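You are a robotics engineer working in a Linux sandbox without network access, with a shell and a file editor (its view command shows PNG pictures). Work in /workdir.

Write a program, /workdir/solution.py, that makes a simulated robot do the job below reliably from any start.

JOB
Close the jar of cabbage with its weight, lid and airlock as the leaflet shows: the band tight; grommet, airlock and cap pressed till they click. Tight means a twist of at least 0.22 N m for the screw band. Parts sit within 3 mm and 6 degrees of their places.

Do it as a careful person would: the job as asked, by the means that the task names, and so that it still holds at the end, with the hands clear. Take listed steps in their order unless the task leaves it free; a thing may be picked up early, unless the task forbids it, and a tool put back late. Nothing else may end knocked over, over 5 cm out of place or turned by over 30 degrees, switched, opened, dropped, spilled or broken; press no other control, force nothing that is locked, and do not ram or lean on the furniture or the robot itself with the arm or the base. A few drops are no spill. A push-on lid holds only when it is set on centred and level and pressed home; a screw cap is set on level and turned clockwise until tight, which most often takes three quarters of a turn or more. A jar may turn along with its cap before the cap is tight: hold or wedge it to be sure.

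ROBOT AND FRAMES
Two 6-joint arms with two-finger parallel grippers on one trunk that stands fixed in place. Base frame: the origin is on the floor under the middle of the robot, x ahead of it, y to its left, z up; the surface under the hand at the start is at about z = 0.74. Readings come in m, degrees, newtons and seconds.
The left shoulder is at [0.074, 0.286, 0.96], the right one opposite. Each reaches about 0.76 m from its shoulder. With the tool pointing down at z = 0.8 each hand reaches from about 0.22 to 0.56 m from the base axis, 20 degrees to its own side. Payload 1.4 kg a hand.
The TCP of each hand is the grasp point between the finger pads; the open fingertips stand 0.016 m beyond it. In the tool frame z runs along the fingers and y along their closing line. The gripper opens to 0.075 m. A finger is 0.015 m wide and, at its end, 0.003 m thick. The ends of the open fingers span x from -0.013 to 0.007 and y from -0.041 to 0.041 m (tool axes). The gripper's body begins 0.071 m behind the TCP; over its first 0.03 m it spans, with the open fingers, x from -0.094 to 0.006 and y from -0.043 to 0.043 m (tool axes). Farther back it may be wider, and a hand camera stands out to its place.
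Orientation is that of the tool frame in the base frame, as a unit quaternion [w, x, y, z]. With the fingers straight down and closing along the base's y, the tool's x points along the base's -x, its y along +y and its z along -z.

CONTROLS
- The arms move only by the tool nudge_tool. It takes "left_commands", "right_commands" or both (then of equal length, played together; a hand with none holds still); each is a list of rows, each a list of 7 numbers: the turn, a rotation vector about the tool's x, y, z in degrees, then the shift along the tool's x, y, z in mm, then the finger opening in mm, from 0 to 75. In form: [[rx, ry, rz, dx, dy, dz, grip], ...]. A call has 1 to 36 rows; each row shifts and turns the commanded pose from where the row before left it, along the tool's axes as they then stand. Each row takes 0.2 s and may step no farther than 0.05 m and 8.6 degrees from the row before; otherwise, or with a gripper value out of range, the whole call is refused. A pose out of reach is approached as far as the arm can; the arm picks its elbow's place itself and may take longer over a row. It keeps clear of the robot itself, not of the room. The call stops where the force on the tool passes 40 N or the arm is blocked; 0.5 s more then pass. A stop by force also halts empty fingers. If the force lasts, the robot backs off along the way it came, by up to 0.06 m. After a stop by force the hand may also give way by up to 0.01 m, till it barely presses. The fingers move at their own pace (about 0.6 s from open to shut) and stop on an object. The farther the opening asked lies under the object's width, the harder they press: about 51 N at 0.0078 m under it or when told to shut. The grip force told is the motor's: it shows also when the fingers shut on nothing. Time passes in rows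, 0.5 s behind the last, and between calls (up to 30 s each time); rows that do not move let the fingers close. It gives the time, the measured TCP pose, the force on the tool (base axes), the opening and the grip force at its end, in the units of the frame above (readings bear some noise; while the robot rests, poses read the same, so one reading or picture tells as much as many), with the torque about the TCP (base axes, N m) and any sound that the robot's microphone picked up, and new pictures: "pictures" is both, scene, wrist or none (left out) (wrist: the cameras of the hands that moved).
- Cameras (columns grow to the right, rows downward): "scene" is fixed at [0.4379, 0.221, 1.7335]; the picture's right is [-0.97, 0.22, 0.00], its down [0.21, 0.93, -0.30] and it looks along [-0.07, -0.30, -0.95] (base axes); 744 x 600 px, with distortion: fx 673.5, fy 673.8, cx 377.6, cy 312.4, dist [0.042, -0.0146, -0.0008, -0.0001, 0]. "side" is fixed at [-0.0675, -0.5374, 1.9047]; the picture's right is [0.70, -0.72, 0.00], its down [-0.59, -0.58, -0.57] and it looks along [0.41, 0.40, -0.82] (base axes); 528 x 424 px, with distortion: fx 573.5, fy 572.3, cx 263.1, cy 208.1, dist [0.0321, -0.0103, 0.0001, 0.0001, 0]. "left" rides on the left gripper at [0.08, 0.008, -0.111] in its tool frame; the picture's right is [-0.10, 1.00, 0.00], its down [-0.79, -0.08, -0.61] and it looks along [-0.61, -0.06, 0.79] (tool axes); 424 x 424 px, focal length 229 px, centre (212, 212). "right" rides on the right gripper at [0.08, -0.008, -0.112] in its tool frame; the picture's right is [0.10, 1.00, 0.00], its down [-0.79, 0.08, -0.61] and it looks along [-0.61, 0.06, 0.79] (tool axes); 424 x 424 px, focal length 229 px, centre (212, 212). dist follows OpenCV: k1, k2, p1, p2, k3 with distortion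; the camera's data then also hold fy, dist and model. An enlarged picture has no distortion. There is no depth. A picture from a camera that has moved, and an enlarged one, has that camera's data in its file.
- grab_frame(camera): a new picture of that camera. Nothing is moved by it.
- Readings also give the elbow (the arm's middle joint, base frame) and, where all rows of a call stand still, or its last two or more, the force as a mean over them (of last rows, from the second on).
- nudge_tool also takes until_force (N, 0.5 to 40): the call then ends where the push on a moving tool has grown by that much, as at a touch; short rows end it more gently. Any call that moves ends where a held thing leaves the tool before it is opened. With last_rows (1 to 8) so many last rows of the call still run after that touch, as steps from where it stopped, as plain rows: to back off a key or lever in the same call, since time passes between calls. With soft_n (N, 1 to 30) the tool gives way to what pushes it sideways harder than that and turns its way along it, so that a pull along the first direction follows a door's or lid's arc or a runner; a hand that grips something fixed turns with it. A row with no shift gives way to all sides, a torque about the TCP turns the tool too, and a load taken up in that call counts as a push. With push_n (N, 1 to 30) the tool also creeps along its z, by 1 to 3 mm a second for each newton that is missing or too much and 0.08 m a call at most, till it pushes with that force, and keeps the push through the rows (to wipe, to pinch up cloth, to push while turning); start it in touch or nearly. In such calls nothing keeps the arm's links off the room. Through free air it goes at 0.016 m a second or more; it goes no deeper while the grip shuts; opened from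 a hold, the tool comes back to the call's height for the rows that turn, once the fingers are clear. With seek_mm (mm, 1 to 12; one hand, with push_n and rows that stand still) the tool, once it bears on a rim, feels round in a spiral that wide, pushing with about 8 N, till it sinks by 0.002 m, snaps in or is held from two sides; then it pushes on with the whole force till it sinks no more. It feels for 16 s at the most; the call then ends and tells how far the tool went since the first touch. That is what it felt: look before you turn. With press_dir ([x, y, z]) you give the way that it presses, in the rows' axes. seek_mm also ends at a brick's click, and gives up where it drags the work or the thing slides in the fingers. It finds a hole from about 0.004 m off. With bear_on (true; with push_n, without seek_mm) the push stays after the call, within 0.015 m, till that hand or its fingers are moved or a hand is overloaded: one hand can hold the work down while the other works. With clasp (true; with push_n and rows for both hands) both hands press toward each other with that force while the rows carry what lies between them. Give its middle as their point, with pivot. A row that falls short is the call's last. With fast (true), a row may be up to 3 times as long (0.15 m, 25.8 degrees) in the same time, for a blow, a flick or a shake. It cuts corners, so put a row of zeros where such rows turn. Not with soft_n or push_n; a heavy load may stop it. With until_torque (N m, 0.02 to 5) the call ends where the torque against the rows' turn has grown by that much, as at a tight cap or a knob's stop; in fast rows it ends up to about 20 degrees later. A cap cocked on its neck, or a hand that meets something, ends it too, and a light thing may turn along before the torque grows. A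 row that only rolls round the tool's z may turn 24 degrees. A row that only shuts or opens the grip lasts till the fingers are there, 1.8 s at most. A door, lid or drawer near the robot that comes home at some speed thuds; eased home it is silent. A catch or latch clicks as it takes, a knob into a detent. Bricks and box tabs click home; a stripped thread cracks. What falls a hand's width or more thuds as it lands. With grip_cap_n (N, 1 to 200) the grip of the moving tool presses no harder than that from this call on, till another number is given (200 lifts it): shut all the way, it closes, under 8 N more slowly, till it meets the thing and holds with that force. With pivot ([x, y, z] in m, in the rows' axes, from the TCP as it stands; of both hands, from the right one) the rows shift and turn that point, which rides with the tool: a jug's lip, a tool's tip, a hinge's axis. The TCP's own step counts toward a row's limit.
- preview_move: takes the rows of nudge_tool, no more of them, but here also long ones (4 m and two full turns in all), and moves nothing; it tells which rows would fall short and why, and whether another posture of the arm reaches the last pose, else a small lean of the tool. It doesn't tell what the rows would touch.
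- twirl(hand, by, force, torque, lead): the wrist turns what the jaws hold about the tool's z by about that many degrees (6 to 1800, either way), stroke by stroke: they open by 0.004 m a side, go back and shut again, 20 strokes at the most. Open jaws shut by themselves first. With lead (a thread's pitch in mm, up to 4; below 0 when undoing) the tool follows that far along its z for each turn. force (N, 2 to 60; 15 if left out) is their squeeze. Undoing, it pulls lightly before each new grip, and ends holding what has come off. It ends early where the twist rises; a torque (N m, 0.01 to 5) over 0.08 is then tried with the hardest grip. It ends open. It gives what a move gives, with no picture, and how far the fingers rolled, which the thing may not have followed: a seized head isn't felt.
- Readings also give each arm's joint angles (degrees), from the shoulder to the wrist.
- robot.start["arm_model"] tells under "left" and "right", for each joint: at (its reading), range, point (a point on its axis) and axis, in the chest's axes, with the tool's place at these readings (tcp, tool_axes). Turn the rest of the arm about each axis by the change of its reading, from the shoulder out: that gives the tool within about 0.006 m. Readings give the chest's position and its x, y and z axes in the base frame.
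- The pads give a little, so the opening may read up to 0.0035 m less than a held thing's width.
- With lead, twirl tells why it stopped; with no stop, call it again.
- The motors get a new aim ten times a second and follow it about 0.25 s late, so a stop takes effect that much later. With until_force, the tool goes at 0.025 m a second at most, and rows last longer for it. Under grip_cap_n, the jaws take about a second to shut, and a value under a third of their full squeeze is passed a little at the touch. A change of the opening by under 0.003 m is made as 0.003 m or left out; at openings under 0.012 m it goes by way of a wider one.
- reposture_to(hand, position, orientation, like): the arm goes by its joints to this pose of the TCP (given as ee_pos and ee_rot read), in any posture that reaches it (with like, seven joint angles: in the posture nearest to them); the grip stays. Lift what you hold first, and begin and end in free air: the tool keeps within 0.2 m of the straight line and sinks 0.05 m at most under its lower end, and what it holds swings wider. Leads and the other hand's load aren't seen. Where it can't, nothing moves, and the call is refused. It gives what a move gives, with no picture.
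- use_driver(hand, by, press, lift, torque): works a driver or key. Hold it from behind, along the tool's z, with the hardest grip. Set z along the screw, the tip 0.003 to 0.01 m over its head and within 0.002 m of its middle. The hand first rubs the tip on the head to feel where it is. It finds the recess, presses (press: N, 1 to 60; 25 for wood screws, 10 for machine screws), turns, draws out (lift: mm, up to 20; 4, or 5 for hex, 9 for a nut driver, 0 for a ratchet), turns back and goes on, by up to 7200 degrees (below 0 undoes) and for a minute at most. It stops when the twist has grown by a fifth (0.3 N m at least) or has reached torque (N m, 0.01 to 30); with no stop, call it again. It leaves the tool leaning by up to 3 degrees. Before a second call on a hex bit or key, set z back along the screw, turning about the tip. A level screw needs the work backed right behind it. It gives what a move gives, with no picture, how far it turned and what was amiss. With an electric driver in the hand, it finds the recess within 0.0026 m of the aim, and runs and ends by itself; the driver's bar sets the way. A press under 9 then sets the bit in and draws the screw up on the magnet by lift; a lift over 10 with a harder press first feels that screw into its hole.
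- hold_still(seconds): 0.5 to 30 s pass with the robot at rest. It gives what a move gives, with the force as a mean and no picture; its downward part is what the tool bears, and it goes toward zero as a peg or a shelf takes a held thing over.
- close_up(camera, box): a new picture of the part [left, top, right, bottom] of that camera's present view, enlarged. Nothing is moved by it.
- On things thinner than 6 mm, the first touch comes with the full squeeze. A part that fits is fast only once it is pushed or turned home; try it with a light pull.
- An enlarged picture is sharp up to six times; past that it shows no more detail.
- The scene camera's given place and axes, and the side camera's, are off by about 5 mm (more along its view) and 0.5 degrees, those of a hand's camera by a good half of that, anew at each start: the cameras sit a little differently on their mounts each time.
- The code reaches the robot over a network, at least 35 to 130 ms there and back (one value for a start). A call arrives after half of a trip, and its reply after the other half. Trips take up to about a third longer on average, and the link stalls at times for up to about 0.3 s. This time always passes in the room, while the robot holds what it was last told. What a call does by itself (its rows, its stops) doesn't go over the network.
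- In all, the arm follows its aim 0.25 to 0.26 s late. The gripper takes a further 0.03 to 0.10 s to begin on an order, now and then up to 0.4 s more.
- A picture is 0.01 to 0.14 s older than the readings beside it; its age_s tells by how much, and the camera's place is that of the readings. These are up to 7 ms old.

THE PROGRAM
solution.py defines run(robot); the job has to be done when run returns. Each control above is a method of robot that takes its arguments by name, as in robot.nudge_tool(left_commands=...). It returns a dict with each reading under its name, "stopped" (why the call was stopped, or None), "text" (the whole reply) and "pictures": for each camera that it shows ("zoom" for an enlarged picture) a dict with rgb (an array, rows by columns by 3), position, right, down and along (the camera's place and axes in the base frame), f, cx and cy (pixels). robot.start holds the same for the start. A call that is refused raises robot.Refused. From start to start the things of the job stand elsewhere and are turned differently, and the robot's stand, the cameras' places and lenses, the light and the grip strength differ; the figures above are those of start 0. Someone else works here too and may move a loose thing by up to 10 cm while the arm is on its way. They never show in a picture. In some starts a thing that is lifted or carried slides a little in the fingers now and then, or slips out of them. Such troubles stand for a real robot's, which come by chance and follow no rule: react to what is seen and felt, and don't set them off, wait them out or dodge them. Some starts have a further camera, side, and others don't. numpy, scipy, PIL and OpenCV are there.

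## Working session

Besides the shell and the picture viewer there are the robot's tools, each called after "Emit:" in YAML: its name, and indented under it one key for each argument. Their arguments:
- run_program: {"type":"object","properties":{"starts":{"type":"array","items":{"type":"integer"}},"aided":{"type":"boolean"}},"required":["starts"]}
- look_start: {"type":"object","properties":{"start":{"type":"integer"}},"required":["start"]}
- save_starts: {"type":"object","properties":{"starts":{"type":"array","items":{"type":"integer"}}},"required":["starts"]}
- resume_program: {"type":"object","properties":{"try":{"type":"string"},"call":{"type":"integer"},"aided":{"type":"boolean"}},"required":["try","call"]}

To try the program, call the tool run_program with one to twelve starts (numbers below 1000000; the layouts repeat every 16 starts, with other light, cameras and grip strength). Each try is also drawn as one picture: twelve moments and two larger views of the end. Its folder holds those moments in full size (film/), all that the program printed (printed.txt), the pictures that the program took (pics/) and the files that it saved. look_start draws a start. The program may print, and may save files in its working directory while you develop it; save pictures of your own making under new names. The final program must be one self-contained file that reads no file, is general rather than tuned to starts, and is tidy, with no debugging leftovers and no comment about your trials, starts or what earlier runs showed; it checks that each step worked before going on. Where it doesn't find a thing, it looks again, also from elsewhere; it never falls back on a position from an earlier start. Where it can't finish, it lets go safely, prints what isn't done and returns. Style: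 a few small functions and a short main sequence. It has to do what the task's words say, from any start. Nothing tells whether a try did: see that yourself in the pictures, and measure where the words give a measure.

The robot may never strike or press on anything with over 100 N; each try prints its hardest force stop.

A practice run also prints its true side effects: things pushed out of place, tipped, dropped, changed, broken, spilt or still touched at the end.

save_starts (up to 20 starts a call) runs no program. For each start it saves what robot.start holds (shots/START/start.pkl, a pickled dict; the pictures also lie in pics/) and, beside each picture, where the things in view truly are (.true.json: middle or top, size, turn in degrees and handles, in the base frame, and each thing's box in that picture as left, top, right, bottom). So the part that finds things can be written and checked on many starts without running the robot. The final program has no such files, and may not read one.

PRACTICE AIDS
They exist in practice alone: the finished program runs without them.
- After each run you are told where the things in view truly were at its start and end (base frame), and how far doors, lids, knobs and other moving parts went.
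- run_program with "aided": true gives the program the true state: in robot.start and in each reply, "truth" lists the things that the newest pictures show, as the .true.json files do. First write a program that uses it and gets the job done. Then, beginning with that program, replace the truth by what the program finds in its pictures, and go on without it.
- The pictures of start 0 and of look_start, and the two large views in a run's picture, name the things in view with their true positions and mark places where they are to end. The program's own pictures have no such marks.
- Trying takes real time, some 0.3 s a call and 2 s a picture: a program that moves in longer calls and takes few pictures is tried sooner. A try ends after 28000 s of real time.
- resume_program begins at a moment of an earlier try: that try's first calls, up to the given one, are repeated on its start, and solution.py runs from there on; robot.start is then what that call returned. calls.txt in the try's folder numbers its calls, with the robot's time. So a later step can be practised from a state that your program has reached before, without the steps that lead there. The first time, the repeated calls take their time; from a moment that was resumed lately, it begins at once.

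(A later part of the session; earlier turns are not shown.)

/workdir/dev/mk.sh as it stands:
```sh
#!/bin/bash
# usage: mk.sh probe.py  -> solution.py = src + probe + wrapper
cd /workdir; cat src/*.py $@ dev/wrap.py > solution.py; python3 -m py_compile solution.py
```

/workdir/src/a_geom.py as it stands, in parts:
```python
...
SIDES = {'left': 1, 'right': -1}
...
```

```bash
cd /workdir && cat dev/wrap.py; cat src/h_find.py; cat dev/sum.sh dev/final.py
```

```text
# ================================================================ dev wrapper
import os, pickle, contextlib, traceback, sys, time, zlib
np.set_printoptions(precision=2, suppress=True, linewidth=200)
TN={'fermenting jar':'jar','clay weight':'weight','sealing ring':'ring','pierced lid':'lid','screw band':'band','rubber grommet':'grommet','airlock body':'body','float bell':'bell','airlock cap':'cap','lid board':'lid board','airlock board':'airlock board','airlock leaflet':'leaflet'}
class Spy:
    def __init__(s, robot):
        s._r = robot; s.start = robot.start; s.Refused = robot.Refused; s.n = 0; s.truth = {}
        s._f = open('log.pkl', 'wb'); s._put('start', {}, robot.start)
    def _put(s, name, kw, r):
        e = dict(r)
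        if e.get('pictures'): e['pictures'] = {k: dict(p, rgb=cv2.imencode('.png', p['rgb'])[1]) for k, p in e['pictures'].items()}
        pickle.dump((name, kw, e), s._f); s._f.flush()
        for t in r.get('truth') or []:
            if t['name'] in TN: s.truth[TN[t['name']]] = t
    def __getattr__(s, name):
        def call(**kw):
            r = getattr(s._r, name)(**kw); s.n += 1; s._put(name, kw, r)
            if r.get('stopped') or r.get('heard'): print(f'  [{s.n}] STOPPED:' if r.get('stopped') else f'  [{s.n}]', r['stopped'] or '', r.get('heard') or '')
            return r
        return call
_main = run
def run(robot):
    global SPY
    with open('out.txt', 'w', buffering=1) as f, contextlib.redirect_stdout(f):
        SPY = Spy(robot); t0 = time.process_time()
        try: _main(SPY)
        except BaseException: traceback.print_exc(file=f)
        print('calls', SPY.n, 'cpu', round(time.process_time() - t0))
_vi = View.__init__
def _init(s, *a, **k): _vi(s, *a, **k); s.gains = a[1] if len(a) > 1 else 1; s.n = SPY.n if 'SPY' in globals() else 0
View.__init__ = _init
_fit = fit
def fit(views, shape, T, prior, slack=1.5 * MM, who=None):
    m = _fit(views, shape, T, prior, slack)
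    if who not in ('polish', '<genexpr>', '<listcomp>', 'recognise') and 'SPY' in globals():
        nm = lambda sh: next((k for k, v in SHAPES.items() if v is sh), None) or ([(nm(a), b) for a, b in sh.members] if hasattr(sh, 'members') else 2 * getattr(sh, 'half', 0))
        with open('fits.pkl', 'ab') as f:
            pickle.dump((who, nm(shape), [(v.n, v.camera, [(nm(a), b) for a, b in v.screens]) for v in views], T, tuple(m)), f)
    return m
def _fmt(T0,T): return difference(T,T0)/np.repeat([MM,RAD],3)
def _trace(name,after=None,before=None):
    f=globals().get(name)
    if f is None: return
    def safe(h,*a,**k):
        try: h and h(*a,**k)
        except Exception as e: print('trace error',name,repr(e))
    def g(*a,**k):
        safe(before,*a,**k)
        try: r=f(*a,**k)
        except Failed: _last['failed']=name;raise
        safe(after,r,*a,**k)
        return r
    globals()[name]=g
_last={}
_fit2=fit
def fit(views,shape,T,prior,slack=1.5*MM):
    m=_fit2(views,shape,T,prior,slack,who=sys._getframe(1).f_code.co_name);_last.update(m=m,T=T,views=views,shape=shape);return m
def P_(*a): print(f'  [{SPY.n}]',*a)
def tr_(name):
    t,j=SPY.truth.get(name),SPY.truth.get('jar')
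    return '' if not t or not j else f"TRUE {np.round(np.array(t['centre'])*1000-np.array(j['centre'])*[1000,1000,0]-[0,0,740+SHAPES[name].height*500])} t{t['tilt']}"
def rel_(room,name): return np.round((room[name][:3,3]-room['jar'][:3,3]*[1,1,0])/MM-[0,0,740+SHAPES[name].height*500],1),f't{angle(room[name][:3,2],UP)/RAD:.0f}'
def save_(cell,tag):
    pickle.dump(([{k:v for k,v in a.__dict__.items() if k not in('robot','other','wide','load')} for a in cell.arms+cell.cameras],dict(cell.room),SPY.start,SPY.n),open(f'state_{tag}.pkl','wb'))
def _rec(r,views,room,name,spot):
    b=r[0];riv=next((x for x in r if angle(x.pose[:3,2],b.pose[:3,2])>25*RAD),b)
    P_('recognise',name,len(views),f'sh {b.share:.2f} ev {b.evidence:.1f} riv {riv.evidence:.1f} t{angle(b.pose[:3,2],UP)/RAD:.0f}',b.pose[:2,3])
_trace('recognise',_rec)
_trace('install',None,lambda cell,name:(print('=====',name,SPY.n,'cpu',round(time.process_time())),save_(cell,name)))
_trace('locate',lambda r,cell,name:P_('located',name,*rel_(cell.room,name),tr_(name)))
_trace('match_jar',lambda m,cam,room,*a:P_('jar',round(m.share,2),(m.pose-room.stack()[1])[:2,3]/MM,*[SPY.truth['jar'][k] for k in('centre','yaw','tilt') if 'jar' in SPY.truth]))
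_trace('plan',lambda m,arms,room,name:P_('NO PLAN') if m is None else P_('plan',m.arm.side,'lean',round(np.arctan2(-m.pick[2,0],-m.pick[2,2])/RAD),'w',m.width/MM,m.pick[:3,3]/MM,'value',round(m.value,2),None if m.place is None else (m.place[:3,3],m.place[:3,2])))
_trace('register',lambda r,arm,room,*a:P_('register',arm.side,round(judge(r,*room.stack())[0],2),((arm.shift-_last['shift'])/MM).round(1),'elbow',round(arm.joints[2]/RAD)),lambda arm,*a:_last.update(shift=arm.shift))
_trace('measure',lambda m,views,room,name,*a:P_('  measure',name,[round(float(judge(v,SHAPES[name],m.pose)[0]),2) for v in views],'moved',_fmt(room[name],m.pose)[:5].round(1),'at',*rel_(Room(room,**{name:m.pose}),name),tr_(name)))
_trace('aim_at',lambda r,arm,room,name:P_('aim',name,round(_last['m'].share,2),*rel_(room,name),tr_(name)))
_trace('take',lambda r,room,name,move:P_('took',name,'width',round(move.arm.width/MM,1),move.arm.reply[move.arm.side+'_grip_force']))
_trace('lower',lambda r,arm,T,*a:P_('lowered, left',round(r/MM,1),_fmt(T,arm.pose()).round(1)))
_trace('inspect',lambda r,cell,name,*a:P_('INSPECT',name,np.round(off_seat(cell.room,name),1),tr_(name)))
_trace('pressing_pose',lambda r,*a:P_('pressing',r[0].side,'lean',round(angle(-r[1][:3,2],UP)/RAD),'most',round(r[2])))
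_trace('longest_stroke',lambda r,*a:P_('stroke',r[0].arm.side,'lean',round(np.arctan2(-r[0].pick[2,0],-r[0].pick[2,2])/RAD),round(r[1]/RAD)))
_trace('turn_stroke',lambda r,arm,start,axis,stroke,tw:P_('turned',round(r/RAD),np.array(tw[-6:]),'off',_fmt(turned(start,-r*UP,axis),arm.pose())[:3].round(1)))
_bear=Arm.bear
def _b(s,poses,force,point,ahead=0.):
    r=_bear(s,poses,force,point,ahead)
    with open('bear.txt','a') as f: print(SPY.n,sys._getframe(1).f_code.co_name,force,r,_fmt(poses[-1],s.pose()).round(1),s.reply[s.side+'_force'],s.reply[s.side+'_ft_torque'],round(s.width/MM,1),s.reply.get('heard') or '',file=f)
    return r
Arm.bear=_b
if os.path.exists('/workdir/dev/resume.txt'):
    _path,_part,*_parts=open('/workdir/dev/resume.txt').read().split()
    def survey(cell):
        A,R,start,n=pickle.load(open(f'/workdir/runs/{_path}/state_{_part}.pkl','rb'))
        for a,d in zip(cell.arms+cell.cameras,A): a.__dict__.update(d)
        cell.room.update(R);SPY.n=n;open('first.txt','w').write(str(n))
    def warm_up(arm,room): pass
    _ci=Cell.__init__
    def _c(s,robot): robot.start=pickle.load(open(f'/workdir/runs/{_path}/state_{_part}.pkl','rb'))[2];_ci(s,robot)
    Cell.__init__=_c
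    _install=install
    def install(cell,name):
        if name in _parts if _parts else PARTS.index(name)>=PARTS.index(_part): _install(cell,name)


# ---------------------------------------------------------------- finding the things

class Cell:
    """The robot's arms and fixed cameras, and what they know of the room."""

    def __init__(self, robot):
        self.arms, self.room = [Arm(robot, side) for side in SIDES], Room()
        self.arms[0].other, self.arms[1].other = self.arms[::-1]
        self.cameras = [Camera(robot, name) for name in ('scene', 'side') if name in robot.start['pictures']]
        self.scene, self.part = self.cameras[0], PARTS[0]
        self.troubles = Failed, robot.Refused, ValueError  # the last from a fit or a choice with nothing to go on

    @property
    def clicks(self):
        """How many parts have been heard to click in and not out again."""
        return sum(arm.clicks for arm in self.arms)

    def pause(self, mishap):
        """Reports a mishap, takes the strain off the arms and notes the postures they were in."""
        print(f'{self.part}: {mishap}')
        for arm in self.arms:
            arm.relax()
            arm.mishaps.append(arm.joints)

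    def park(self):
        for arm in sorted(self.arms, key=lambda arm: arm.load is not None):
            arm.park(self.room)


def candidates(camera, room, name, overview):
    """The poses of a thing at the spots where its colour shows, the best first."""
    matches = []
    for spot in islice(spots(overview, room, name), 5):
        if camera.sees(spot) and all(norm(spot - m.pose[:3, 3]) > 1.3 * SHAPES[name].size or m.share < 0.5 for m in matches):
            matches.append(recognise([camera.look(spot, max(0.06, 1.3 * SHAPES[name].size))], room, name, spot)[0])
            if matches[-1].share > 0.7 or name in ('leaflet', 'jar'):
                break
    return [match.pose for match in sorted(matches, key=lambda match: -match.evidence) if match.share > 0.25]


def find(cell, name, overview):
    """The pose of a large thing, by the scene camera or else by another."""
    for camera in cell.cameras:
        for T in candidates(camera, cell.room, name, overview if camera is cell.scene else camera.look()):
            return T
    raise Failed(f'the {name} was not found')


def survey(cell):
    """Finds the boards, by them the scene camera's errors, and then all the other things."""
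    room, scene = cell.room, cell.scene
    cell.park()
    overview = scene.look()
    for name in BOARDS:
        room[name] = find(cell, name, overview)
    sight = np.mean([unit(room[name][:3, 3] - overview.eye) for name in BOARDS], 0)
    error = sight / sight[2] * np.average([TABLE + Board.height / 2 - room[name][2, 3] for name in BOARDS], weights=[2, 1])
    scene.gains, scene.shift = scene.gains * balance(overview, room), scene.shift + error
    overview = scene.look()
    for name in BOARDS:
        room[name] = room.rested(name, shifted(room[name], error), overview.eye)
    for name in ('leaflet', 'jar'):
        room[name] = find(cell, name, overview)
    for name in ('cap', 'bell', 'ring', 'band', 'lid', 'weight', 'body', 'grommet'):
        room.update({name: T for T in candidates(scene, room, name, overview)[:1]})


def warm_up(arm, room):
    """Finds the errors of an arm's readings by looking at the boards from several postures."""
    arm.find_fingers()
    near, far = sorted(room.ground().values(), key=lambda T: -T[1, 3] * SIDES[arm.side])
    for board, dip, distance, swing in ((near, 55, 0.38, 0), (near, 40, 0.3, 35), (far, 45, 0.34, 0), (near, 55, 0.28, -25)):
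        postures, sights = arm.vantages(room, board[:3, 3], dip + np.array([-10, 0, 10]), [distance, distance + 0.05])
        if len(postures):
            wish = rot(swing * RAD * UP) @ unit((board[:3, 3] - shoulder(arm.side)) * [1, 1, 0]) - UP * np.tan(dip * RAD)
            arm.travel(room, postures[np.argmax(sights @ wish)])
            arm.find_itself(room)
    arm.park(room)


def match_jar(camera, room, spot, reach):
    """The jar, with what is on it, near a spot."""
    stack, T = room.stack()
    T = shifted(T, (spot - T[:3, 3]) * [1, 1, 0])
    view = camera.look(T[:3, 3] - 0.04 * UP, 0.115)
    seen = view.at_height(view.pixel(sweep(view, stack, [T], reach)[0][:3, 3]), T[2, 3])
    return fit([view], stack, frame(p=seen), belief([0.02, 0.02, 1e-3], 1e-4), slack=2 * MM)


def follow_jar(cell):
    """Looks whether the jar stands where it did; else finds it again, with or without the part in work on it."""
    room, part = cell.room, cell.part
    names, match = room.stacked(), match_jar(cell.scene, room, room['jar'][:3, 3], 0.012)
    states = room.without(part), Room(room, **{part: seat_pose(room, part, SEATS[part].home)})
    for camera, enough in zip(cell.cameras, (0.45, 0.35)):
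        if match.share < enough:
            places = islice(spots(camera.look(), room.ground(), 'jar'), 2)
            others = [match_jar(camera, state, spot, 0.04) for spot, state in product(places, states)]
            match = max([match, *others], key=lambda m: m.evidence)
    if match.share < 0.3:
        raise Failed('the jar was not found')
    shift = (match.pose - room['jar'])[:3, 3] * [1, 1, 0]
    room.update({name: shifted(room[name], shift) for name in names})


def take_stock(cell):
    """Clears the cameras' sight and looks whether the jar or a board has been moved."""
    room = cell.room
    cell.park()
    follow_jar(cell)
    overview = cell.scene.look()
    overview.screens = [(SHAPES[name], room[name]) for name in room.stacked()]
    for name in BOARDS:
        if judge(overview, SHAPES[name], room[name])[0] < 0.4:
            room[name] = room.rested(name, find(cell, name, overview), overview.eye)


def look_closely(cell, name, views):
    """A picture of a part from near by, from a side that the other views don't show; None if no hand gets near."""
    room, options = cell.room, []
    point = room[name][:3, 3]
    seen_from = unit(point - np.array([view.eye for view in views]))
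    for arm in cell.arms:
        postures, sights = arm.vantages(room, point, [30, 42, 55], [0.2, 0.25])
        rays = point - sights[:, None] * np.arange(0.03, 0.2, 0.01)[:, None]
        unhindered = np.minimum(room.without(name).gap(rays).min(1) / SHAPES[name].size, 0.8)
        value = 2 * unhindered - (sights @ seen_from.T).max(1) - 3 * norm((arm.pose(postures) @ arm.mount)[:, :3, 3] - point)
        value += 0.7 * np.abs(sights @ room[name][:3, 2]) * (name == 'bell')
        options += [(v, arm, q) for v, q in zip(value - 0.4 * postures[:, 4] ** 2 - abs(point[1] - shoulder(arm.side)[1]), postures)]
    if not options:
        return None
    options.sort(key=lambda option: -option[0])
    arm = options[0][1]
    arm.other.park(room)
    arm.travel(room, *[q for _, holder, q in options if holder is arm][:30:6])
    arm.find_itself(room)
    return arm.look_at(room, name, 0.025)


def examine(cell, name):
    """Looks at a part from more and more sides till it is clear how it lies; tells whether it is there at all."""
    room = cell.room
    cell.park()
    views = [cell.scene.look_at(room, name, 0.025)]
    for enough in (0.42 if name == 'body' else 0.55, 0.35, 0.35):
        views.append(look_closely(cell, name, views))
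        if views[-1] is None:
            return len(views) > 2
        best, *others = recognise(views, room, name, room[name][:3, 3])
        if best.share < enough:
            return len(views) > 2
        if best.evidence < 0.35 * len(views):
            return False
        room[name] = best.pose
        if all(m.evidence < best.evidence - 1.5 for m in others if angle(m.pose[:3, 2], best.pose[:3, 2]) > 25 * RAD):
            break
    return True


def guesses(cell, name):
    """Where a part may be: where it was, then wherever the fixed cameras and the hands' cameras show its colour."""
    room = cell.room
    if name in room:
        yield room[name]
    for camera in cell.cameras:
        cell.park()
        yield from candidates(camera, room.fixtures(), name, camera.look())[:3]
    for arm, y in product(cell.arms, (0.35, 0.1)):
        postures, sights = arm.vantages(room, np.array([0.45, y * SIDES[arm.side], TABLE]), [55, 65], [0.38, 0.44])
        if len(postures):
            arm.other.park(room)
            arm.travel(room, postures[sights[:, 0].argmax()])
            yield from candidates(arm, room.fixtures(), name, arm.look())[:2]


def locate(cell, name):
    for T in guesses(cell, name):
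        cell.room[name] = T
        if cell.scene.sees(T[:3, 3]) and examine(cell, name):
            return
        del cell.room[name]
    raise Failed(f'the {name} was not found')
#!/bin/bash
# usage: sum.sh 032  -> one summary per run
for d in /workdir/runs/$1_start*; do echo "## $(basename $d): $(grep -v '^  \[' $d/out.txt | sed -e 's/===== \([a-z]*\) \([0-9]*\) cpu.*/[\1 \2]/' | cut -c1-160 | tr '\n' ' ')"; grep -E 'STOPPED|thud|crack' $d/out.txt | cut -c1-150 | head -8; done
import glob,re,py_compile
t=''.join(open(f).read() for f in sorted(glob.glob('/workdir/src/*.py')))
t=re.sub(r'\n{4,}','\n\n\n',t).rstrip()+'\n'
open('/workdir/solution.py','w').write(t)
py_compile.compile('/workdir/solution.py',doraise=True)
print(len(t.splitlines()))
```

```bash
cd /workdir && cat src/e_room.py src/d_parts.py; ls runs | tail -30
```

```text
# ---------------------------------------------------------------- what stands where

class Room(dict):
    """The known poses of the things, by name."""

    def gap(self, P):
        """How far points are from the table, the things on it and the robot's stand."""
        gap = np.minimum(P[..., 2] - TABLE, box_gap(P - [0, 0, 0.6], np.array([0.185, 0.45, 0.29])))
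        for name, T in self.items():
            near = norm(P - T[:3, 3]) < SHAPES[name].size + 0.07
            gap[near] = np.minimum(gap[near], SHAPES[name].gap(carry(np.linalg.inv(T), P[near])))
        return gap

    def without(self, name):
        return Room({other: T for other, T in self.items() if other != name})

    def ground(self):
        return Room({name: self[name] for name in BOARDS if name in self})

    def fixtures(self):
        """The room without the parts that lie about."""
        return Room({name: T for name, T in self.items() if name not in PARTS or name in self.stacked()})

    def level(self, P):
        """The height of the table or board under points; a board's brink counts as table."""
        level = np.full(P.shape[:-1], TABLE)
        for name, T in self.ground().items():
            level[np.abs(carry(np.linalg.inv(T), P)[..., :2]).max(-1) < SHAPES[name].half[0] - 4 * MM] += Board.height
        return level

    def stacked(self):
        """The names of the jar and of the parts on it."""
        return [name for name, T in self.items() if name == 'jar' or name in PARTS and T[2, 3] > TABLE + 0.12
                and norm((T - self['jar'])[:2, 3]) < 0.03]

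    def stack(self):
        """The jar with the parts on it as one shape, and its pose, which is at the top one's middle."""
        names = self.stacked()
        top = frame(p=np.r_[self['jar'][:2, 3], max(TABLE + 0.15, *(self[name][2, 3] for name in names))])
        return Stack([(SHAPES[name], np.linalg.inv(top) @ self[name]) for name in names]), top

    def props(self, name, T):
        """How many other things a part touches, the table counted in."""
        P = carry(T, SHAPES[name].hull)
        gaps = [SHAPES[other].gap(carry(np.linalg.inv(S), P)) for other, S in self.items() if other != name]
        return sum(gap.min() < 4 * MM for gap in gaps + [P[:, 2] - TABLE])

    def rested(self, name, T, eye):
        """The pose, moved along the line of sight till the thing lies on the table or on a board."""
        shape, down = SHAPES[name], unit(T[:3, 3] - eye)
        if name not in PARTS:
            return shifted(T, down * (TABLE + shape.height / 2 - T[2, 3]) / down[2])
        hull = shape.hull
        if name in ('grommet', 'body') and T[2, 2] > 0.98 and self.without('lid board').level(T[None, :3, 3]) > TABLE:
            hull = hull[norm(hull[:, :2]) > shape.bulk[0, 0] + MM]
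        steps = np.arange(-0.04, 0.04, 0.25 * MM)
        P = carry(T, hull) + steps[:, None, None] * down
        free = (P[..., 2] > self.level(P)).all(1)
        landings = steps[:-1][free[:-1] & ~free[1:]]
        return shifted(T, down * min(landings, key=abs, default=0))


def silhouette(view, X):
    mask = np.zeros(view.rgb.shape[:2], np.uint8)
    return cv2.fillConvexPoly(mask, cv2.convexHull(np.clip(view.pixel(X), -9999, 9999).astype(np.int32)), 1) > 0


def balance(view, room):
    """The gains that make the boards in view look like WOOD."""
    tops = [silhouette(view, carry(room[b], SHAPES[b].hull)) for b in BOARDS if b in room]
    pixels = view.rgb[np.any(tops, 0) & (likeness(view.rgb, COLOURS[BOARDS[0]], 0.08) > 0.3)] if tops else []
    return WOOD / np.median(pixels, 0) if len(pixels) > 300 else np.ones(3)


def plain(view, region, tolerance):
    """How near each pixel is to the commonest colour of a region, in light or shade."""
    return likeness(view.rgb, np.median(view.rgb[region], 0) * np.array([[0.3], [1.1]]), tolerance)


def spots(view, room, name):
    """Points on the table where the colour of a thing stands out, the likeliest first."""
    shape, far = SHAPES[name], 0.9 if name == 'leaflet' else 0.78
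    area = silhouette(view, np.array([[x, y, TABLE] for x in (0.15, far) for y in (-0.6, 0.6)]))
    if not area.any():
        return
    background = plain(view, area, 0.04)
    _, labels, sizes, _ = cv2.connectedComponentsWithStats(cv2.erode(np.uint8(background > 0.4), np.ones((3, 3))))
    large = np.isin(labels, 1 + np.flatnonzero(sizes[1:, 4] > 0.2 * sizes[1:, 4].max(initial=0)))
    if large.any():
        area &= cv2.fillConvexPoly(np.zeros(area.shape, np.uint8), cv2.convexHull(cv2.findNonZero(np.uint8(large))), 1) > 0
    for other, T in room.items():
        covered = silhouette(view, carry(T, SHAPES[other].hull * 1.08))
        if other in BOARDS and name not in BOARDS and covered.any():
            background = np.maximum(background, plain(view, covered, 0.025) * cv2.dilate(np.uint8(covered), np.ones((7, 7))))
        elif other != name:
            area &= ~covered
    width = (0.04 if name == 'jar' else shape.size) * view.scale(np.array([0.45, 0, TABLE]))
    score = area * likeness(view.rgb, COLOURS[name], 0.045 if name in PARTS else 0.07) * (1 - background)
    if name in PARTS:
        around = cv2.medianBlur(np.uint8(view.rgb.clip(0, 255)), min(int(5 * width) | 1, 255))
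        score *= 1 - np.exp(-100 * norm(np.log((view.rgb + 8) / (around + 8.0))) ** 2)
    score = cv2.GaussianBlur(np.float32(score), (0, 0), 0.45 * width)
    while score.max() > 0.06:
        u = np.unravel_index(score.argmax(), score.shape)[::-1]
        yield view.at_height(np.array(u, float), TABLE + (0.018 if name in PARTS else shape.height / 2))
        cv2.circle(score, tuple(map(int, u)), int(1.5 * width), 0, -1)


def attitudes(name):
    """The orientations in which a thing may be found."""
    if name not in PARTS:
        return rot(np.outer({'jar': [0], 'leaflet': np.arange(-60, 61, 2)}.get(name, np.arange(0, 90, 2)), UP) * RAD)
    tilts = np.linspace(0, np.pi, 2 * int(np.clip(SHAPES[name].size / 0.0035, 5, 10)) + 1)
    axes = [np.sin(t) * heading(az) + np.cos(t) * UP for t in tilts
            for az in np.linspace(0, 2 * np.pi, 1 + int(2 * len(tilts) * np.sin(t)), endpoint=False)]
    return posed(np.zeros(3), np.array(axes))[:, :3, :3]


def end_evidence(view, T):
    """How well the end of the bell that a view shows suits a pose, -1 to 1: only the closed end is evenly shaded."""
    facing = unit(view.eye - T[:3, 3]) @ T[:3, 2]
    X = carry(T, np.concatenate([r * MM * heading(np.arange(16) * np.pi / 8) for r in (2, 4.5, 7)]))
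    X += np.sign(facing) * T[:3, 2] * SHAPES['bell'].height / 2
    if abs(facing) < 0.35 or hidden(X, view.eye, view.screens).mean() > 0.1:
        return 0.0
    low, high = np.percentile(cv2.remap(view.rgb, np.float32(view.pixel(X))[None], None, cv2.INTER_LINEAR).mean(2) + 5, [10, 90])
    return np.sign(facing) * np.clip((0.45 - np.log(high / low)) / 0.2, -1, 1)


def polish(views, room, name, poses):
    """Fits a resting part to views that show it at these poses, and marks down poses in which it would hardly stay.

    The share is that of the last view."""
    shape, T = SHAPES[name], poses[0]
    poses = [room.rested(name, S, view.eye) for view, S in zip(views, poses)]
    views, T = [view.showing(S, poses[0]) for view, S in zip(views, poses)], poses[0]
    if abs(T[2, 2]) < 0.999:
        T = fit(views, shape, T, belief(0.006, 0.2, axis=T[:3, 2]), slack=2 * MM).pose
    axis, sway, tilt = T[:3, 2], 0.1, angle(T[:3, 2], UP) / RAD
    rest = min(RESTS[name], key=lambda r: abs(r - tilt))
    if abs(rest - tilt) < 13:
        axis, sway = unit(axis * [1, 1, 0]) * np.sin(rest * RAD) + UP * np.cos(rest * RAD), 0.02 if rest % 180 else 0.005
    T = room.rested(name, posed(T[:3, 3], axis), views[0].eye)
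    prior = belief([0.01, 0.01, 0.001], sway, axis=axis)
    matches = [fit([view], shape, sweep(view, shape, [T], 2.5 * MM, 0.2)[0], prior, slack=0.8 * MM) for view in views]
    match = matches[0]
    if len(views) > 1:
        match = fit([view.showing(m.pose, match.pose) for view, m in zip(views, matches)], shape, match.pose, prior, slack=0.8 * MM)
    if sway < 0.1:
        odds = 0.9 if rest > 90 else 1.0
    else:
        odds = 0.8 if room.props(name, match.pose) > 1 else 0.4
    ends = sum(end_evidence(view, m.pose) * m.share for view, m in zip(views, matches) if name == 'bell')
    return Match(match.pose, matches[-1].share, match.evidence - (1 - odds) * abs(match.evidence) + 1.2 * ends)


def recognise(views, room, name, spot):
    """The poses of a thing near a spot that suit the views, the best first."""
    shape = SHAPES[name]
    for view in views:
        if name == 'leaflet':
            view.rgb = cv2.morphologyEx(view.rgb, cv2.MORPH_CLOSE, np.ones((9, 9)))
        if name not in ('body', 'jar'):
            view.favour(COLOURS[name])
    scores, found = zip(*[slide(view, shape, frame(attitudes(name), spot), min(0.9 * shape.size, 0.15)) for view in views])
    options = np.swapaxes(found, 0, 1)[np.argsort(-np.sum(scores, 0))]
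    tried = [poses for poses in options if abs(poses[0, 2, 2]) > 0.999 and name in PARTS]
    for poses in options[:80]:
        if len(tried) < (14 if name in PARTS else 4) and all(norm(difference(poses[0], S[0]) * np.repeat([250, 3], 3)) > 1 for S in tried):
            tried.append(poses)
    if name in PARTS:
        matches = [polish(views, room, name, poses) for poses in tried]
    else:
        prior = belief([0.02, 0.02, 0.015 if name in BOARDS else 1e-3], 1e-4, 1e-4 if name == 'jar' else 0.1)
        matches = [fit(views, shape, room.rested(name, poses[0], views[0].eye), prior, slack=shape.step) for poses in tried]
    return sorted(matches, key=lambda match: -match.evidence)


class Camera:
    """A fixed camera, with what is known of the error in its place and of its colour cast."""

    def __init__(self, robot, name):
        self.robot, self.name, self.wide = robot, name, View(robot.start['pictures'][name])
        self.told, self.shift, self.gains = self.wide.camera, np.zeros(3), np.ones(3)

    def place(self, told=None):
        return shifted(self.told, self.shift)

    def screens(self):
        return []

    def sees(self, point):
        self.wide.camera = self.place()
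        return self.wide.box(point, 0.03) is not None

    def look(self, centre=None, radius=None):
        """A picture of a ball of space, or of all that the camera sees."""
        self.wide.camera = self.place()
        box = [0, 0, *self.wide.extent.tolist()] if centre is None else self.wide.box(centre, radius)
        if box is None:
            raise Failed(f'the place is out of the {self.name} camera\'s sight')
        view = View(self.robot.close_up(camera=self.name, box=box)['pictures']['zoom'], self.gains)
        view.camera = self.place(view.camera)
        view.screens = self.screens()
        return view

    def look_at(self, room, name, margin):
        """A picture of one part, with the other things as screens."""
        centre, radius = room[name][:3, 3], SHAPES[name].size + margin
        view = self.look(centre, radius)
        view.screens += [(SHAPES[other], T) for other, T in room.items() if other not in (name, 'leaflet')
                         and norm(np.cross(T[:3, 3] - centre, unit(view.eye - centre))) < radius + SHAPES[other].size]
        return view


# ---------------------------------------------------------------- the things of the job

SHAPES = {
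    'jar': Turned([(0, 0, -1), (48, 0, 0), (48, 87, 0), (47, 95, 0), (43.8, 102.7, 0), (38.4, 109, 0), (32.4, 113.5, 0),
                   (26, 117.4, 0.8), (26, 162, 0.25), (22.3, 162, -1), (43.8, 80, 0), (43.7, 87, 0), (42.7, 94, 0), (40, 100.5, 0),
                   (35.5, 105.8, 0), (29.8, 110.2, 0), (21.8, 115, 0), (21.8, 138.3, 1), (0, 138.3, -1)],
                  [(48, 0, 113), (28, 113, 158, 22.3), (26, 158, 162, 22.3)],
                  [(0, 0), (43.5, 0), (43, 90), (39.5, 100.5), (33, 107.5), (21.5, 115), (21.5, 138), (0, 138)]),
    'weight': Turned([(0, 0, 0), (18.6, 0, 0), (20.1, 0.6, 0), (21, 2, 0), (21, 9.3, 0), (20.1, 10.7, 0), (18.6, 11.2, 0),
                      (7, 11.2, 0.4), (7, 19.6, 0), (6.4, 20.8, 0), (5, 21.3, 0), (0, 21.3, 0)], [(21, 0, 11), (7, 11, 21)]),
    'ring': Turned([(19, 0, 0.7), (20.1, 0, 0.7), (21.5, 5, 0.3), (26, 5, 0.7), (26, 9, 0.7), (19, 9, 0.7)],
                   [(21.5, 0, 5, 19), (26, 5, 9, 19)]),
    'lid': Turned([(8, 0, 0.7), (17, 0, 0.7), (18, 5, 0.3), (26, 5, 0.7), (26, 6.9, 0.7), (12.5, 6.9, 0.5),
                   (12.5, 15.9, 0.7), (8, 15.9, 0.7)], [(18, 0, 5), (26, 5, 7), (12.5, 7, 16)]),
    'band': Turned([(27.9, 0, 0.7), (30, 0, 0.7), (30, 17, 0), (29.1, 21, 0.7), (21.1, 21, 0.7), (21.1, 18, 0.7),
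                    (27.5, 18, 0.1)], [(30, 0, 21)]),
    'grommet': Turned([(4.7, 0, 0.7), (6.25, 0, 0.7), (7.1, 2.9, 0), (7.1, 8, 0.3), (10.55, 8, 0.7), (10.55, 17, 0.7),
                       (5.85, 17, 0.7)], [(7, 0, 8), (10.5, 8, 17)]),
    'body': Turned([(0, 0, 0), (3.1, 0, 0.3), (4.4, 1.8, 0), (4.4, 14, 0.3), (12, 14, 0.6), (17, 20, 0.7), (17, 74, 0.5),
                    (14.2, 74, 0.5), (14.2, 20, -1), (3.9, 20, 0), (3.9, 53.4, 0), (2.8, 56, 0.8), (0, 56, 0)],
                   [(4.5, 0, 14), (14, 14, 17), (17, 17, 74)],
                   [(0, 0), (3.1, 0), (4.4, 1.8), (4.4, 14), (12, 14), (17, 20), (3.9, 20), (3.9, 53.4), (2.8, 56), (0, 56)]),
    'bell': Turned([(9, 0, 0.7), (11, 0, 0.7), (11, 30, 0), (10.85, 31.7, 0.3), (9.6, 32, 0), (0, 32, 0), (0, 30, 0),
                    (9, 30, 0)], [(11, 0, 32)]),
    'cap': Turned([(18.4, 0, 0.7), (20.5, 0, 0.7), (20.5, 11, 0), (20.3, 12.1, 0.7), (0, 12.1, 0), (0, 9, 0),
                   (17.5, 9, 0.2)], [(20.5, 0, 12)]),
    'lid board': Board(0.18), 'airlock board': Board(0.14), 'leaflet': Leaflet()}

PARTS = ['weight', 'ring', 'lid', 'band', 'grommet', 'body', 'bell', 'cap']
PRESSED = ['grommet', 'body', 'cap']
BOARDS = ['lid board', 'airlock board']
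RESTS = {'weight': [0, 143, 180], 'ring': [0, 180], 'lid': [0, 180], 'band': [0, 90, 180], 'grommet': [0, 63, 90, 180],
         'body': [0, 90, 180], 'bell': [0, 90, 180], 'cap': [0, 90, 180]}  # tilts at which they lie on the flat
WOOD = np.array([210, 183, 143])
COLOURS = {  # from shade to glare, in a light in which the boards look like WOOD
    'jar': [(70, 35, 52), (135, 70, 105), (200, 150, 178)],
    'weight': [(150, 135, 105), (205, 190, 155), (223, 207, 176), (232, 224, 208)],
    'ring': [(150, 65, 22), (205, 105, 45), (227, 143, 83), (228, 175, 135)],
    'lid': [(70, 68, 66), (140, 136, 130), (231, 226, 216), (250, 250, 250)],
    'band': [(80, 60, 18), (128, 98, 29), (200, 165, 70), (233, 221, 177)],
    'grommet': [(20, 18, 17), (45, 42, 40), (100, 94, 88)],
    'body': [(120, 128, 128), (166, 176, 173), (235, 235, 232)],
    'bell': [(35, 65, 100), (81, 131, 174), (125, 167, 192), (174, 195, 210)],
    'cap': [(130, 25, 20), (196, 59, 42), (225, 129, 119), (230, 175, 168)],
    'leaflet': [(150, 148, 142), (235, 231, 222)],
    **dict.fromkeys(BOARDS, [(70, 52, 32), (150, 125, 90), WOOD, (226, 206, 175)])}


050_start134
051_start128
052_start132
053_start129
054_start105
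054_start116
055_start135
055_start136
055_start137
055_start138
055_start139
055_start140
055_start141
055_start142
055_start143
055_start144
055_start145
055_start146
056_start147
056_start148
056_start149
056_start150
056_start151
056_start152
056_start153
056_start154
056_start155
056_start156
056_start157
056_start158
```

```bash
cd /workdir && grep -n "===== grommet" -A60 runs/056_start151/out.txt | cut -c1-190 | head -80; sed -n 455,475p runs/056_start151/calls.txt | cut -c1-160
```

```text
130:===== grommet 444 cpu 86
131-  [447] jar 0.61 [-1.22 -0.18] [0.402, 0.017, 0.821] -67.0 0
132-  [452] recognise grommet 2 sh 0.84 ev 4.5 riv 0.9 t180 [ 0.27 -0.12]
133-  [452] located grommet [-130.6 -133.9   -0.4] t180 TRUE [-131. -133.   -0.] t180
134-  [452] plan right lean 144 w 14.0 [  0.99   9.43 -13.69] value -0.75 (array([0.38, 0.22, 0.77]), array([0.71, 0.71, 0.  ]))
135-  [455] aim grommet 0.81 [-131.  -133.4    1.6] t180 TRUE [-131. -133.   -0.] t180
136-  [463] took grommet width 12.9 10.7
137-  [464] STOPPED: stopped in row 6 (right hand): the held thing left the tool; the commanded pose is now the measured one 
138-grommet: the right arm was stopped: stopped in row 6 (right hand): the held thing left the tool; the commanded pose is now the measured one
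139-  [468] jar 0.59 [-0.02  0.  ] [0.402, 0.017, 0.821] -67.0 0
140-  [472] register left 0.58 [-1.3 -0.   0.2] elbow 126
141-  [473] register right 0.55 [-0.9  0.4 -0.7] elbow 130
142-  [473]   measure grommet [0.61, 0.54] moved [ 1.6  1.2 -9.1 -0.8 -2.3] at [  0.6   2.  160.7] t2 TRUE [ -6. -63.  -0.] t180
143-grommet: the grommet is not seen on the jar
144-  [479] recognise grommet 1 sh 0.78 ev 2.2 riv 0.9 t180 [ 0.4  -0.05]
145-  [484] recognise grommet 2 sh 0.89 ev 4.4 riv 0.7 t180 [ 0.4  -0.05]
146-  [484] located grommet [ -5.6 -63.5   0.1] t180 TRUE [ -6. -63.  -0.] t180
147-  [484] NO PLAN
148-  [484] pressing right lean 52 most 10
149-  [487] aim grommet 0.92 [ -5.  -61.6   0.9] t180 TRUE [ -6. -63.  -0.] t180
150-  [502] STOPPED: stopped in row 1 (right hand): the force on the tool passed its limit at 46 N (the readings are from after the stop); the commanded pose is now the measured one 
151-  [508] jar 0.6 [-0.01 -0.01] [0.402, 0.017, 0.821] -67.0 0
152-  [513] recognise grommet 2 sh 0.29 ev 0.3 riv 0.2 t62 [ 0.36 -0.03]
153-  [516] recognise grommet 1 sh 0.77 ev 2.2 riv 1.0 t180 [ 0.4  -0.05]
154-  [521] recognise grommet 2 sh 0.91 ev 4.5 riv 0.7 t180 [ 0.4  -0.05]
155-  [521] located grommet [ -5.6 -63.5   0.1] t180 TRUE [ -6. -63.  -0.] t180
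156-  [521] NO PLAN
157-  [521] pressing right lean 52 most 10
158-  [524] aim grommet 0.9 [ -4.5 -61.4   1.2] t180 TRUE [ -6. -63.  -0.] t180
159-  [530] STOPPED: stopped in row 2 (right hand): the force on the tool passed its limit at 40 N (the readings are from after the stop); the commanded pose is now the measured one 
160-  [536] jar 0.6 [-0.01  0.  ] [0.402, 0.017, 0.821] -67.0 0
161-  [541] recognise grommet 2 sh 0.45 ev 0.2 riv 0.1 t149 [ 0.39 -0.03]
162-  [545] recognise grommet 1 sh 0.78 ev 2.2 riv 0.9 t180 [ 0.4  -0.05]
163-  [550] recognise grommet 2 sh 0.90 ev 4.4 riv 0.7 t180 [ 0.4  -0.05]
164-  [550] located grommet [ -5.6 -63.5   0.2] t180 TRUE [ -6. -63.  -0.] t180
165-  [550] NO PLAN
166-  [550] pressing right lean 52 most 10
167-  [553] aim grommet 0.89 [ -4.2 -61.3   1.2] t180 TRUE [ -6. -63.  -0.] t180
168-  [563] STOPPED: stopped in row 2 (right hand): the force on the tool passed its limit at 40 N (the readings are from after the stop); the commanded pose is now the measured one 
169-  [569] jar 0.6 [0.01 0.  ] [0.402, 0.017, 0.821] -67.0 0
170-  [575] recognise grommet 2 sh 0.41 ev 0.2 riv 0.1 t145 [ 0.37 -0.03]
171-  [578] recognise grommet 1 sh 0.77 ev 2.2 riv 0.9 t180 [ 0.4  -0.05]
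172-  [583] recognise grommet 2 sh 0.89 ev 4.4 riv 0.6 t180 [ 0.4  -0.05]
173-  [583] located grommet [ -5.6 -63.6  -0.1] t180 TRUE [ -6. -63.  -0.] t180
174-  [583] NO PLAN
175-  [583] pressing right lean 52 most 10
176-  [586] aim grommet 0.9 [ -5.3 -63.1   1.8] t180 TRUE [ -6. -63.  -0.] t180
177-  [601] STOPPED: stopped in row 1 (right hand): the force on the tool passed its limit at 44 N (the readings are from after the stop); the commanded pose is now the measured one 
178-  [607] jar 0.6 [0.   0.01] [0.402, 0.017, 0.821] -67.0 0
179-  [613] recognise grommet 2 sh 0.78 ev 2.9 riv -0.1 t90 [ 0.38 -0.04]
180-  [613] located grommet [-20.4 -57.    2.3] t90 TRUE [-21. -57.   2.] t90
181-  [613] NO PLAN
182-  [613] pressing left lean 55 most 10
183-  [618] aim grommet 0.72 [-18.9 -53.2   6.5] t90 TRUE [-21. -57.   2.] t90
184-grommet: the left arm has no clear way
185-grommet: the left arm has no clear way
186-grommet: the left arm has no clear way
187-grommet: the left arm has no clear way
188-grommet: the left arm has no clear way
189-grommet: the left arm has no clear way
190-grommet: the left arm has no clear way
455 659.7 s close_up
456 661.3 s nudge_tool
457 662.1 s nudge_tool
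458 663.2 s nudge_tool
459 664.0 s nudge_tool
460 664.8 s nudge_tool
461 666.3 s nudge_tool
462 667.3 s nudge_tool
463 669.0 s nudge_tool
464 670.6 s nudge_tool
465 671.3 s nudge_tool
466 672.1 s nudge_tool
467 679.9 s nudge_tool
468 679.9 s close_up
469 680.2 s close_up
470 688.0 s nudge_tool
471 695.0 s nudge_tool
472 695.0 s close_up
473 696.3 s close_up
474 698.5 s nudge_tool
475 699.2 s nudge_tool
```

```bash
cd /workdir && echo "056_start151 grommet grommet" > dev/resume.txt && dev/mk.sh && echo ok
```

```text
ok
```

Emit:
resume_program:
  try: "056_start151"
  call: 444
  aided: true

```text
start 151: the program ran to its end; ended at 1078 s after 310 calls; force stops 0; side effects: none; picture: runs/057_start151/film.png
truly, at the start (base frame, m): fermenting jar middle [0.401, 0.013, 0.821], turned -57.0 degrees; clay weight middle [0.476, 0.182, 0.768], turned 29.0 degrees; sealing ring middle [0.46, 0.324, 0.762], turned 63.0 degrees; pierced lid middle [0.342, 0.145, 0.753], turned 109.0 degrees; float bell middle [0.437, -0.055, 0.751], turned -174.0 degrees; screw band middle [0.307, 0.344, 0.761], turned -21.0 degrees; rubber grommet middle [0.271, -0.116, 0.748], turned 88.0 degrees; airlock body middle [0.492, -0.294, 0.757], turned 124.0 degrees; airlock cap middle [0.416, -0.144, 0.764], turned 63.0 degrees; airlock board middle [0.38, -0.16, 0.749], turned -90.0 degrees; lid board middle [0.402, 0.257, 0.749], turned -87.0 degrees
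truly, at the end (base frame, m): fermenting jar middle [0.402, 0.017, 0.821], turned -67.0 degrees; clay weight middle [0.401, 0.016, 0.888], turned -4.0 degrees; sealing ring middle [0.402, 0.017, 0.901], turned 18.0 degrees; pierced lid middle [0.402, 0.016, 0.909], turned 107.0 degrees; float bell middle [0.437, -0.055, 0.751], turned -174.0 degrees; screw band middle [0.402, 0.017, 0.9], turned 22.0 degrees; rubber grommet middle [0.402, 0.016, 0.918], turned -101.0 degrees; airlock body middle [0.492, -0.294, 0.757], turned 124.0 degrees; airlock cap middle [0.416, -0.144, 0.764], turned 63.0 degrees
```

```bash
cd /workdir && cut -c1-190 runs/057_start151/out.txt | head -60; grep draw_along runs/057_start151/bear.txt | cut -c1-150 | head -40
```

```text
===== grommet 444 cpu 1
  [447] jar 0.6 [-1.23 -0.18] [0.402, 0.017, 0.821] -67.0 0
  [452] recognise grommet 2 sh 0.84 ev 4.5 riv 0.7 t180 [ 0.27 -0.12]
  [452] located grommet [-130.6 -134.    -0.4] t180 TRUE [-131. -133.   -0.] t180
  [452] plan right lean 144 w 14.0 [  0.99   9.43 -13.69] value -0.75 (array([0.38, 0.22, 0.77]), array([0.71, 0.71, 0.  ]))
  [455] aim grommet 0.81 [-130.9 -133.4    1.6] t180 TRUE [-131. -133.   -0.] t180
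  [466] took grommet width 12.9 11.1
  [467] STOPPED: stopped in row 5 (right hand): the held thing left the tool; the commanded pose is now the measured one 
grommet: the right arm was stopped: stopped in row 5 (right hand): the held thing left the tool; the commanded pose is now the measured one
  [471] jar 0.6 [-0.01 -0.01] [0.402, 0.017, 0.821] -67.0 0
  [475] register left 0.58 [-1.3 -0.   0.3] elbow 127
  [476] register right 0.55 [-0.7 -0.1 -0.6] elbow 130
  [476]   measure grommet [0.63, 0.54] moved [ 1.2  1.4 -9.1 -0.8 -2.6] at [  0.2   2.2 160.7] t3 TRUE [-100.  -67.    2.] t90
grommet: the grommet is not seen on the jar
  [482] recognise grommet 1 sh 0.87 ev 2.2 riv 0.8 t90 [ 0.3  -0.05]
  [487] recognise grommet 2 sh 0.89 ev 4.8 riv 1.8 t90 [ 0.3  -0.05]
  [487] located grommet [-99.9 -67.8   2.1] t90 TRUE [-100.  -67.    2.] t90
  [487] plan right lean 120 w 14.0 [ -4.21 -12.96  -5.65] value 0.22 (array([ 0.38, -0.34,  0.75]), array([ 0.71, -0.71,  0.  ]))
  [490] aim grommet 0.87 [-100.5  -69.     3.3] t90 TRUE [-100.  -67.    2.] t90
  [501] took grommet width 12.9 10.9
  [518] lowered, left 2.9 [ 1.5 -0.4  2.9 -0.5 -0.4 -0.2]
  [523] jar 0.6 [-0.01  0.01] [0.402, 0.017, 0.821] -67.0 0
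  [528] recognise grommet 2 sh 0.91 ev 3.2 riv 0.8 t90 [ 0.37 -0.34]
  [528] located grommet [ -28.1 -354.4    2.1] t90 TRUE [ -30. -353.    2.] t90
  [528] plan right lean 66 w 21.0 [-6.52  7.24 11.87] value 1.19 None
  [531] aim grommet 0.95 [ -29.1 -356.1    2. ] t90 TRUE [ -30. -353.    2.] t90
  [544] took grommet width 15.5 6.3
  [546] register right 0.62 [-1.7  0.3 -1.5] elbow 131
  [548] register right 0.64 [0.3 0.1 0. ] elbow 132
  [549] register left 0.66 [0.2 0.3 0.1] elbow 123
  [549]   measure lid [0.63, 0.92] moved [ 0.6 -0.6 -0.1  0.1  0.1] at [ -0.4   0.2 161.7] t0 TRUE [  0.   0. 161.] t0
  [549]   measure grommet [0.53, 0.58] moved [ 0.9 -2.3 -0.6  1.2  2.2] at [ -1.4  -2.  193.8] t3 TRUE [ -3.   0. 194.] t0
  [558] register right 0.61 [-1.1  0.2 -0.1] elbow 133
  [559] register left 0.65 [-0.2  0.3  0.1] elbow 123
  [559]   measure lid [0.39, 0.9] moved [ 0.1 -0.2  0.  -0.4  0.1] at [ -0.2  -0.  161.7] t0 TRUE [  0.   0. 161.] t0
  [559]   measure grommet [0.74, 0.81] moved [-1.1  2.6  0.3 -2.  -2.4] at [ -4.    2.5 182.7] t3 TRUE [ -4.   2. 182.] t3
  [563] register right 0.56 [-0.  -0.7  0.4] elbow 133
  [564] register left 0.66 [-0.  -0.   0.1] elbow 123
  [564]   measure lid [0.4, 0.88] moved [ 0.  -0.1  0.  -0.3  0.1] at [ -0.2  -0.1 161.8] t1 TRUE [  0.   0. 161.] t0
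  [564]   measure grommet [0.72, 0.73] moved [ 0.2  0.3 -0.  -0.6 -0.1] at [ -1.2  -0.6 184. ] t1 TRUE [ -1.  -1. 184.] t1
  [573] register right 0.64 [0.3 0.9 0. ] elbow 133
  [574] register left 0.65 [0.  0.3 0.1] elbow 123
  [574]   measure lid [0.43, 0.91] moved [ 0.1 -0.1 -0.  -0.   0. ] at [ -0.2  -0.2 161.7] t1 TRUE [  0.   0. 161.] t0
  [574]   measure grommet [0.78, 0.84] moved [-0.2 -0.6  0.1  1.2  0.4] at [ -2.   -0.8 182.7] t1 TRUE [ -2.  -1. 182.] t1
  [578] register right 0.6 [ 0.6 -1.4 -0.2] elbow 133
  [579] register left 0.65 [ 0.  -0.1 -0.1] elbow 123
  [579]   measure lid [0.42, 0.88] moved [-0.   0.1  0.  -0.1  0.1] at [ -0.2  -0.1 161.7] t1 TRUE [  0.   0. 161.] t0
  [579]   measure grommet [0.74, 0.73] moved [ 0.2  0.3 -0.1 -0.1  0.1] at [ -0.9  -1.5 182.8] t0 TRUE [ -1.  -2. 182.] t0
  [581] register right 0.6 [-0.   0.1 -0.1] elbow 133
  [582] register left 0.65 [-0.1  0.   0.1] elbow 123
  [582]   measure lid [0.45, 0.88] moved [-0.  -0.  -0.  -0.   0.1] at [ -0.2  -0.1 161.7] t1 TRUE [  0.   0. 161.] t0
  [582]   measure grommet [0.76, 0.78] moved [-0.1  0.   0.1 -0.2 -0.2] at [ -1.7  -0.4 182.9] t1 TRUE [ -2.  -1. 182.] t0
  [584] register right 0.56 [-0.3 -0.1  0.3] elbow 133
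  [585] register left 0.65 [ 0.  -0.   0.1] elbow 124
  [585]   measure lid [0.43, 0.87] moved [ 0.  -0.1  0.  -0.2  0. ] at [ -0.2  -0.2 161.8] t1 TRUE [  0.   0. 161.] t0
  [585]   measure grommet [0.71, 0.79] moved [ 0.1  0.3 -0.1 -0.8 -0.3] at [ -1.7  -0.3 183.1] t1 TRUE [ -2.  -1. 182.] t0
  [594] lowered, left 4.9 [ 0.2  0.6  4.9  0.1 -0.2  0.2]
  [600] register right 0.63 [ 0.7  0.8 -0.7] elbow 134
  [601] register left 0.65 [-0.1 -0.  -0.1] elbow 124
  [601]   measure lid [0.48, 0.9] moved [ 0.1 -0.  -0.1  0.2 -0. ] at [ -0.1  -0.2 161.7] t1 TRUE [  0.   0. 161.] t0
```

```bash
cd /workdir && python3 dev/calls.py 056_start151 464 468 2>&1 | cut -c1-250 | head -20; cat dev/calls.py
```

```text
464 r 36 rot [  4.7 -83.5  52.6] sh [-52.   23.9  22.1] g 9.0  | [268.2 -62.9 887.8] w 8.3 0.0 [0.4, -0.5, -1.1] stopped in row 6 (right hand): the held thing left the tool; the comma 
465 l 1 rot [0.2 0.2 0. ] sh [3.3 0.  3.1] g 75.0  | [ 104.9  558.7 1079.4] w 74.2 0.0 [-0.2, 0.5, 1.1]  
466 r 1 rot [0. 0. 0.] sh [-0. -0.  0.] g 9.0  | [268.2 -62.9 887.6] w 8.3 0.1 [0.3, 0.3, 0.3]  
467 r 36 rot [ 13.7 -24.2 156.8] sh [ 241.  -634.8 -128.8] g 9.0  | [ 105.4 -559.9 1084.7] w 8.3 0.2 [0.1, 0.0, 2.0]  
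468 close_up {'camera': 'scene', 'box': [269, 278, 461, 469]}
import sys;sys.path.insert(0,'/workdir/dev')
import pickle,numpy as np
run,a,b=sys.argv[1],int(sys.argv[2]),int(sys.argv[3])
f=open(f'/workdir/runs/{run}/log.pkl','rb');i=0
while i<=b:
    try: n,kw,r=pickle.load(f)
    except Exception: break
    if i>=a:
        side=next((s for s in('left','right') if s+'_commands' in kw),None)
        if side:
            rows=np.array(kw[side+'_commands'])
            print(i,side[0],len(rows),'rot',rows[:,:3].sum(0).round(1),'sh',rows[:,3:6].sum(0).round(1),'g',round(rows[-1,6],1),kw.get('grip_cap_n',''),'|',np.round(np.array(r[side+'_ee_pos'])*1000,1),'w',round(r[side+'_width']*1000,1),r[side+'_grip_force'],r[side+'_force'],(r['stopped'] or '')[:70],r.get('heard') or '')
        else: print(i,n,kw)
    i+=1
```

```bash
cd /workdir && cat > dev/parked.py <<'E'


_inst=install
def install(cell,name):
    for a in cell.arms:
        a.aim=a.meant=a.joints=np.radians([80,-15,95,70,0,0])*[SIDES[a.side],1,1,1,1,1];a.lead=np.zeros(6);a.load=None
    cell.room.pop(name,None)
    _inst(cell,name)
E
dev/mk.sh dev/parked.py && echo ok
```

```text
ok
```

Emit:
resume_program:
  try: "056_start151"
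  call: 467
  aided: true

```text
start 151: the program ran to its end; ended at 1507 s after 425 calls; force stops 0; side effects: none; picture: runs/058_start151/film.png
truly, at the start (base frame, m): fermenting jar middle [0.401, 0.013, 0.821], turned -57.0 degrees; clay weight middle [0.476, 0.182, 0.768], turned 29.0 degrees; sealing ring middle [0.46, 0.324, 0.762], turned 63.0 degrees; pierced lid middle [0.342, 0.145, 0.753], turned 109.0 degrees; float bell middle [0.437, -0.055, 0.751], turned -174.0 degrees; screw band middle [0.307, 0.344, 0.761], turned -21.0 degrees; rubber grommet middle [0.271, -0.116, 0.748], turned 88.0 degrees; airlock body middle [0.492, -0.294, 0.757], turned 124.0 degrees; airlock cap middle [0.416, -0.144, 0.764], turned 63.0 degrees; airlock board middle [0.38, -0.16, 0.749], turned -90.0 degrees; lid board middle [0.402, 0.257, 0.749], turned -87.0 degrees
truly, at the end (base frame, m): fermenting jar middle [0.402, 0.017, 0.821], turned -67.0 degrees; clay weight middle [0.401, 0.016, 0.888], turned -4.0 degrees; pierced lid middle [0.402, 0.016, 0.909], turned 107.0 degrees; float bell middle [0.437, -0.055, 0.751], turned -174.0 degrees; screw band middle [0.402, 0.017, 0.9], turned 22.0 degrees; rubber grommet middle [0.402, 0.016, 0.918], turned -16.0 degrees; airlock body middle [0.492, -0.294, 0.757], turned 124.0 degrees; airlock cap middle [0.416, -0.144, 0.764], turned 63.0 degrees
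```

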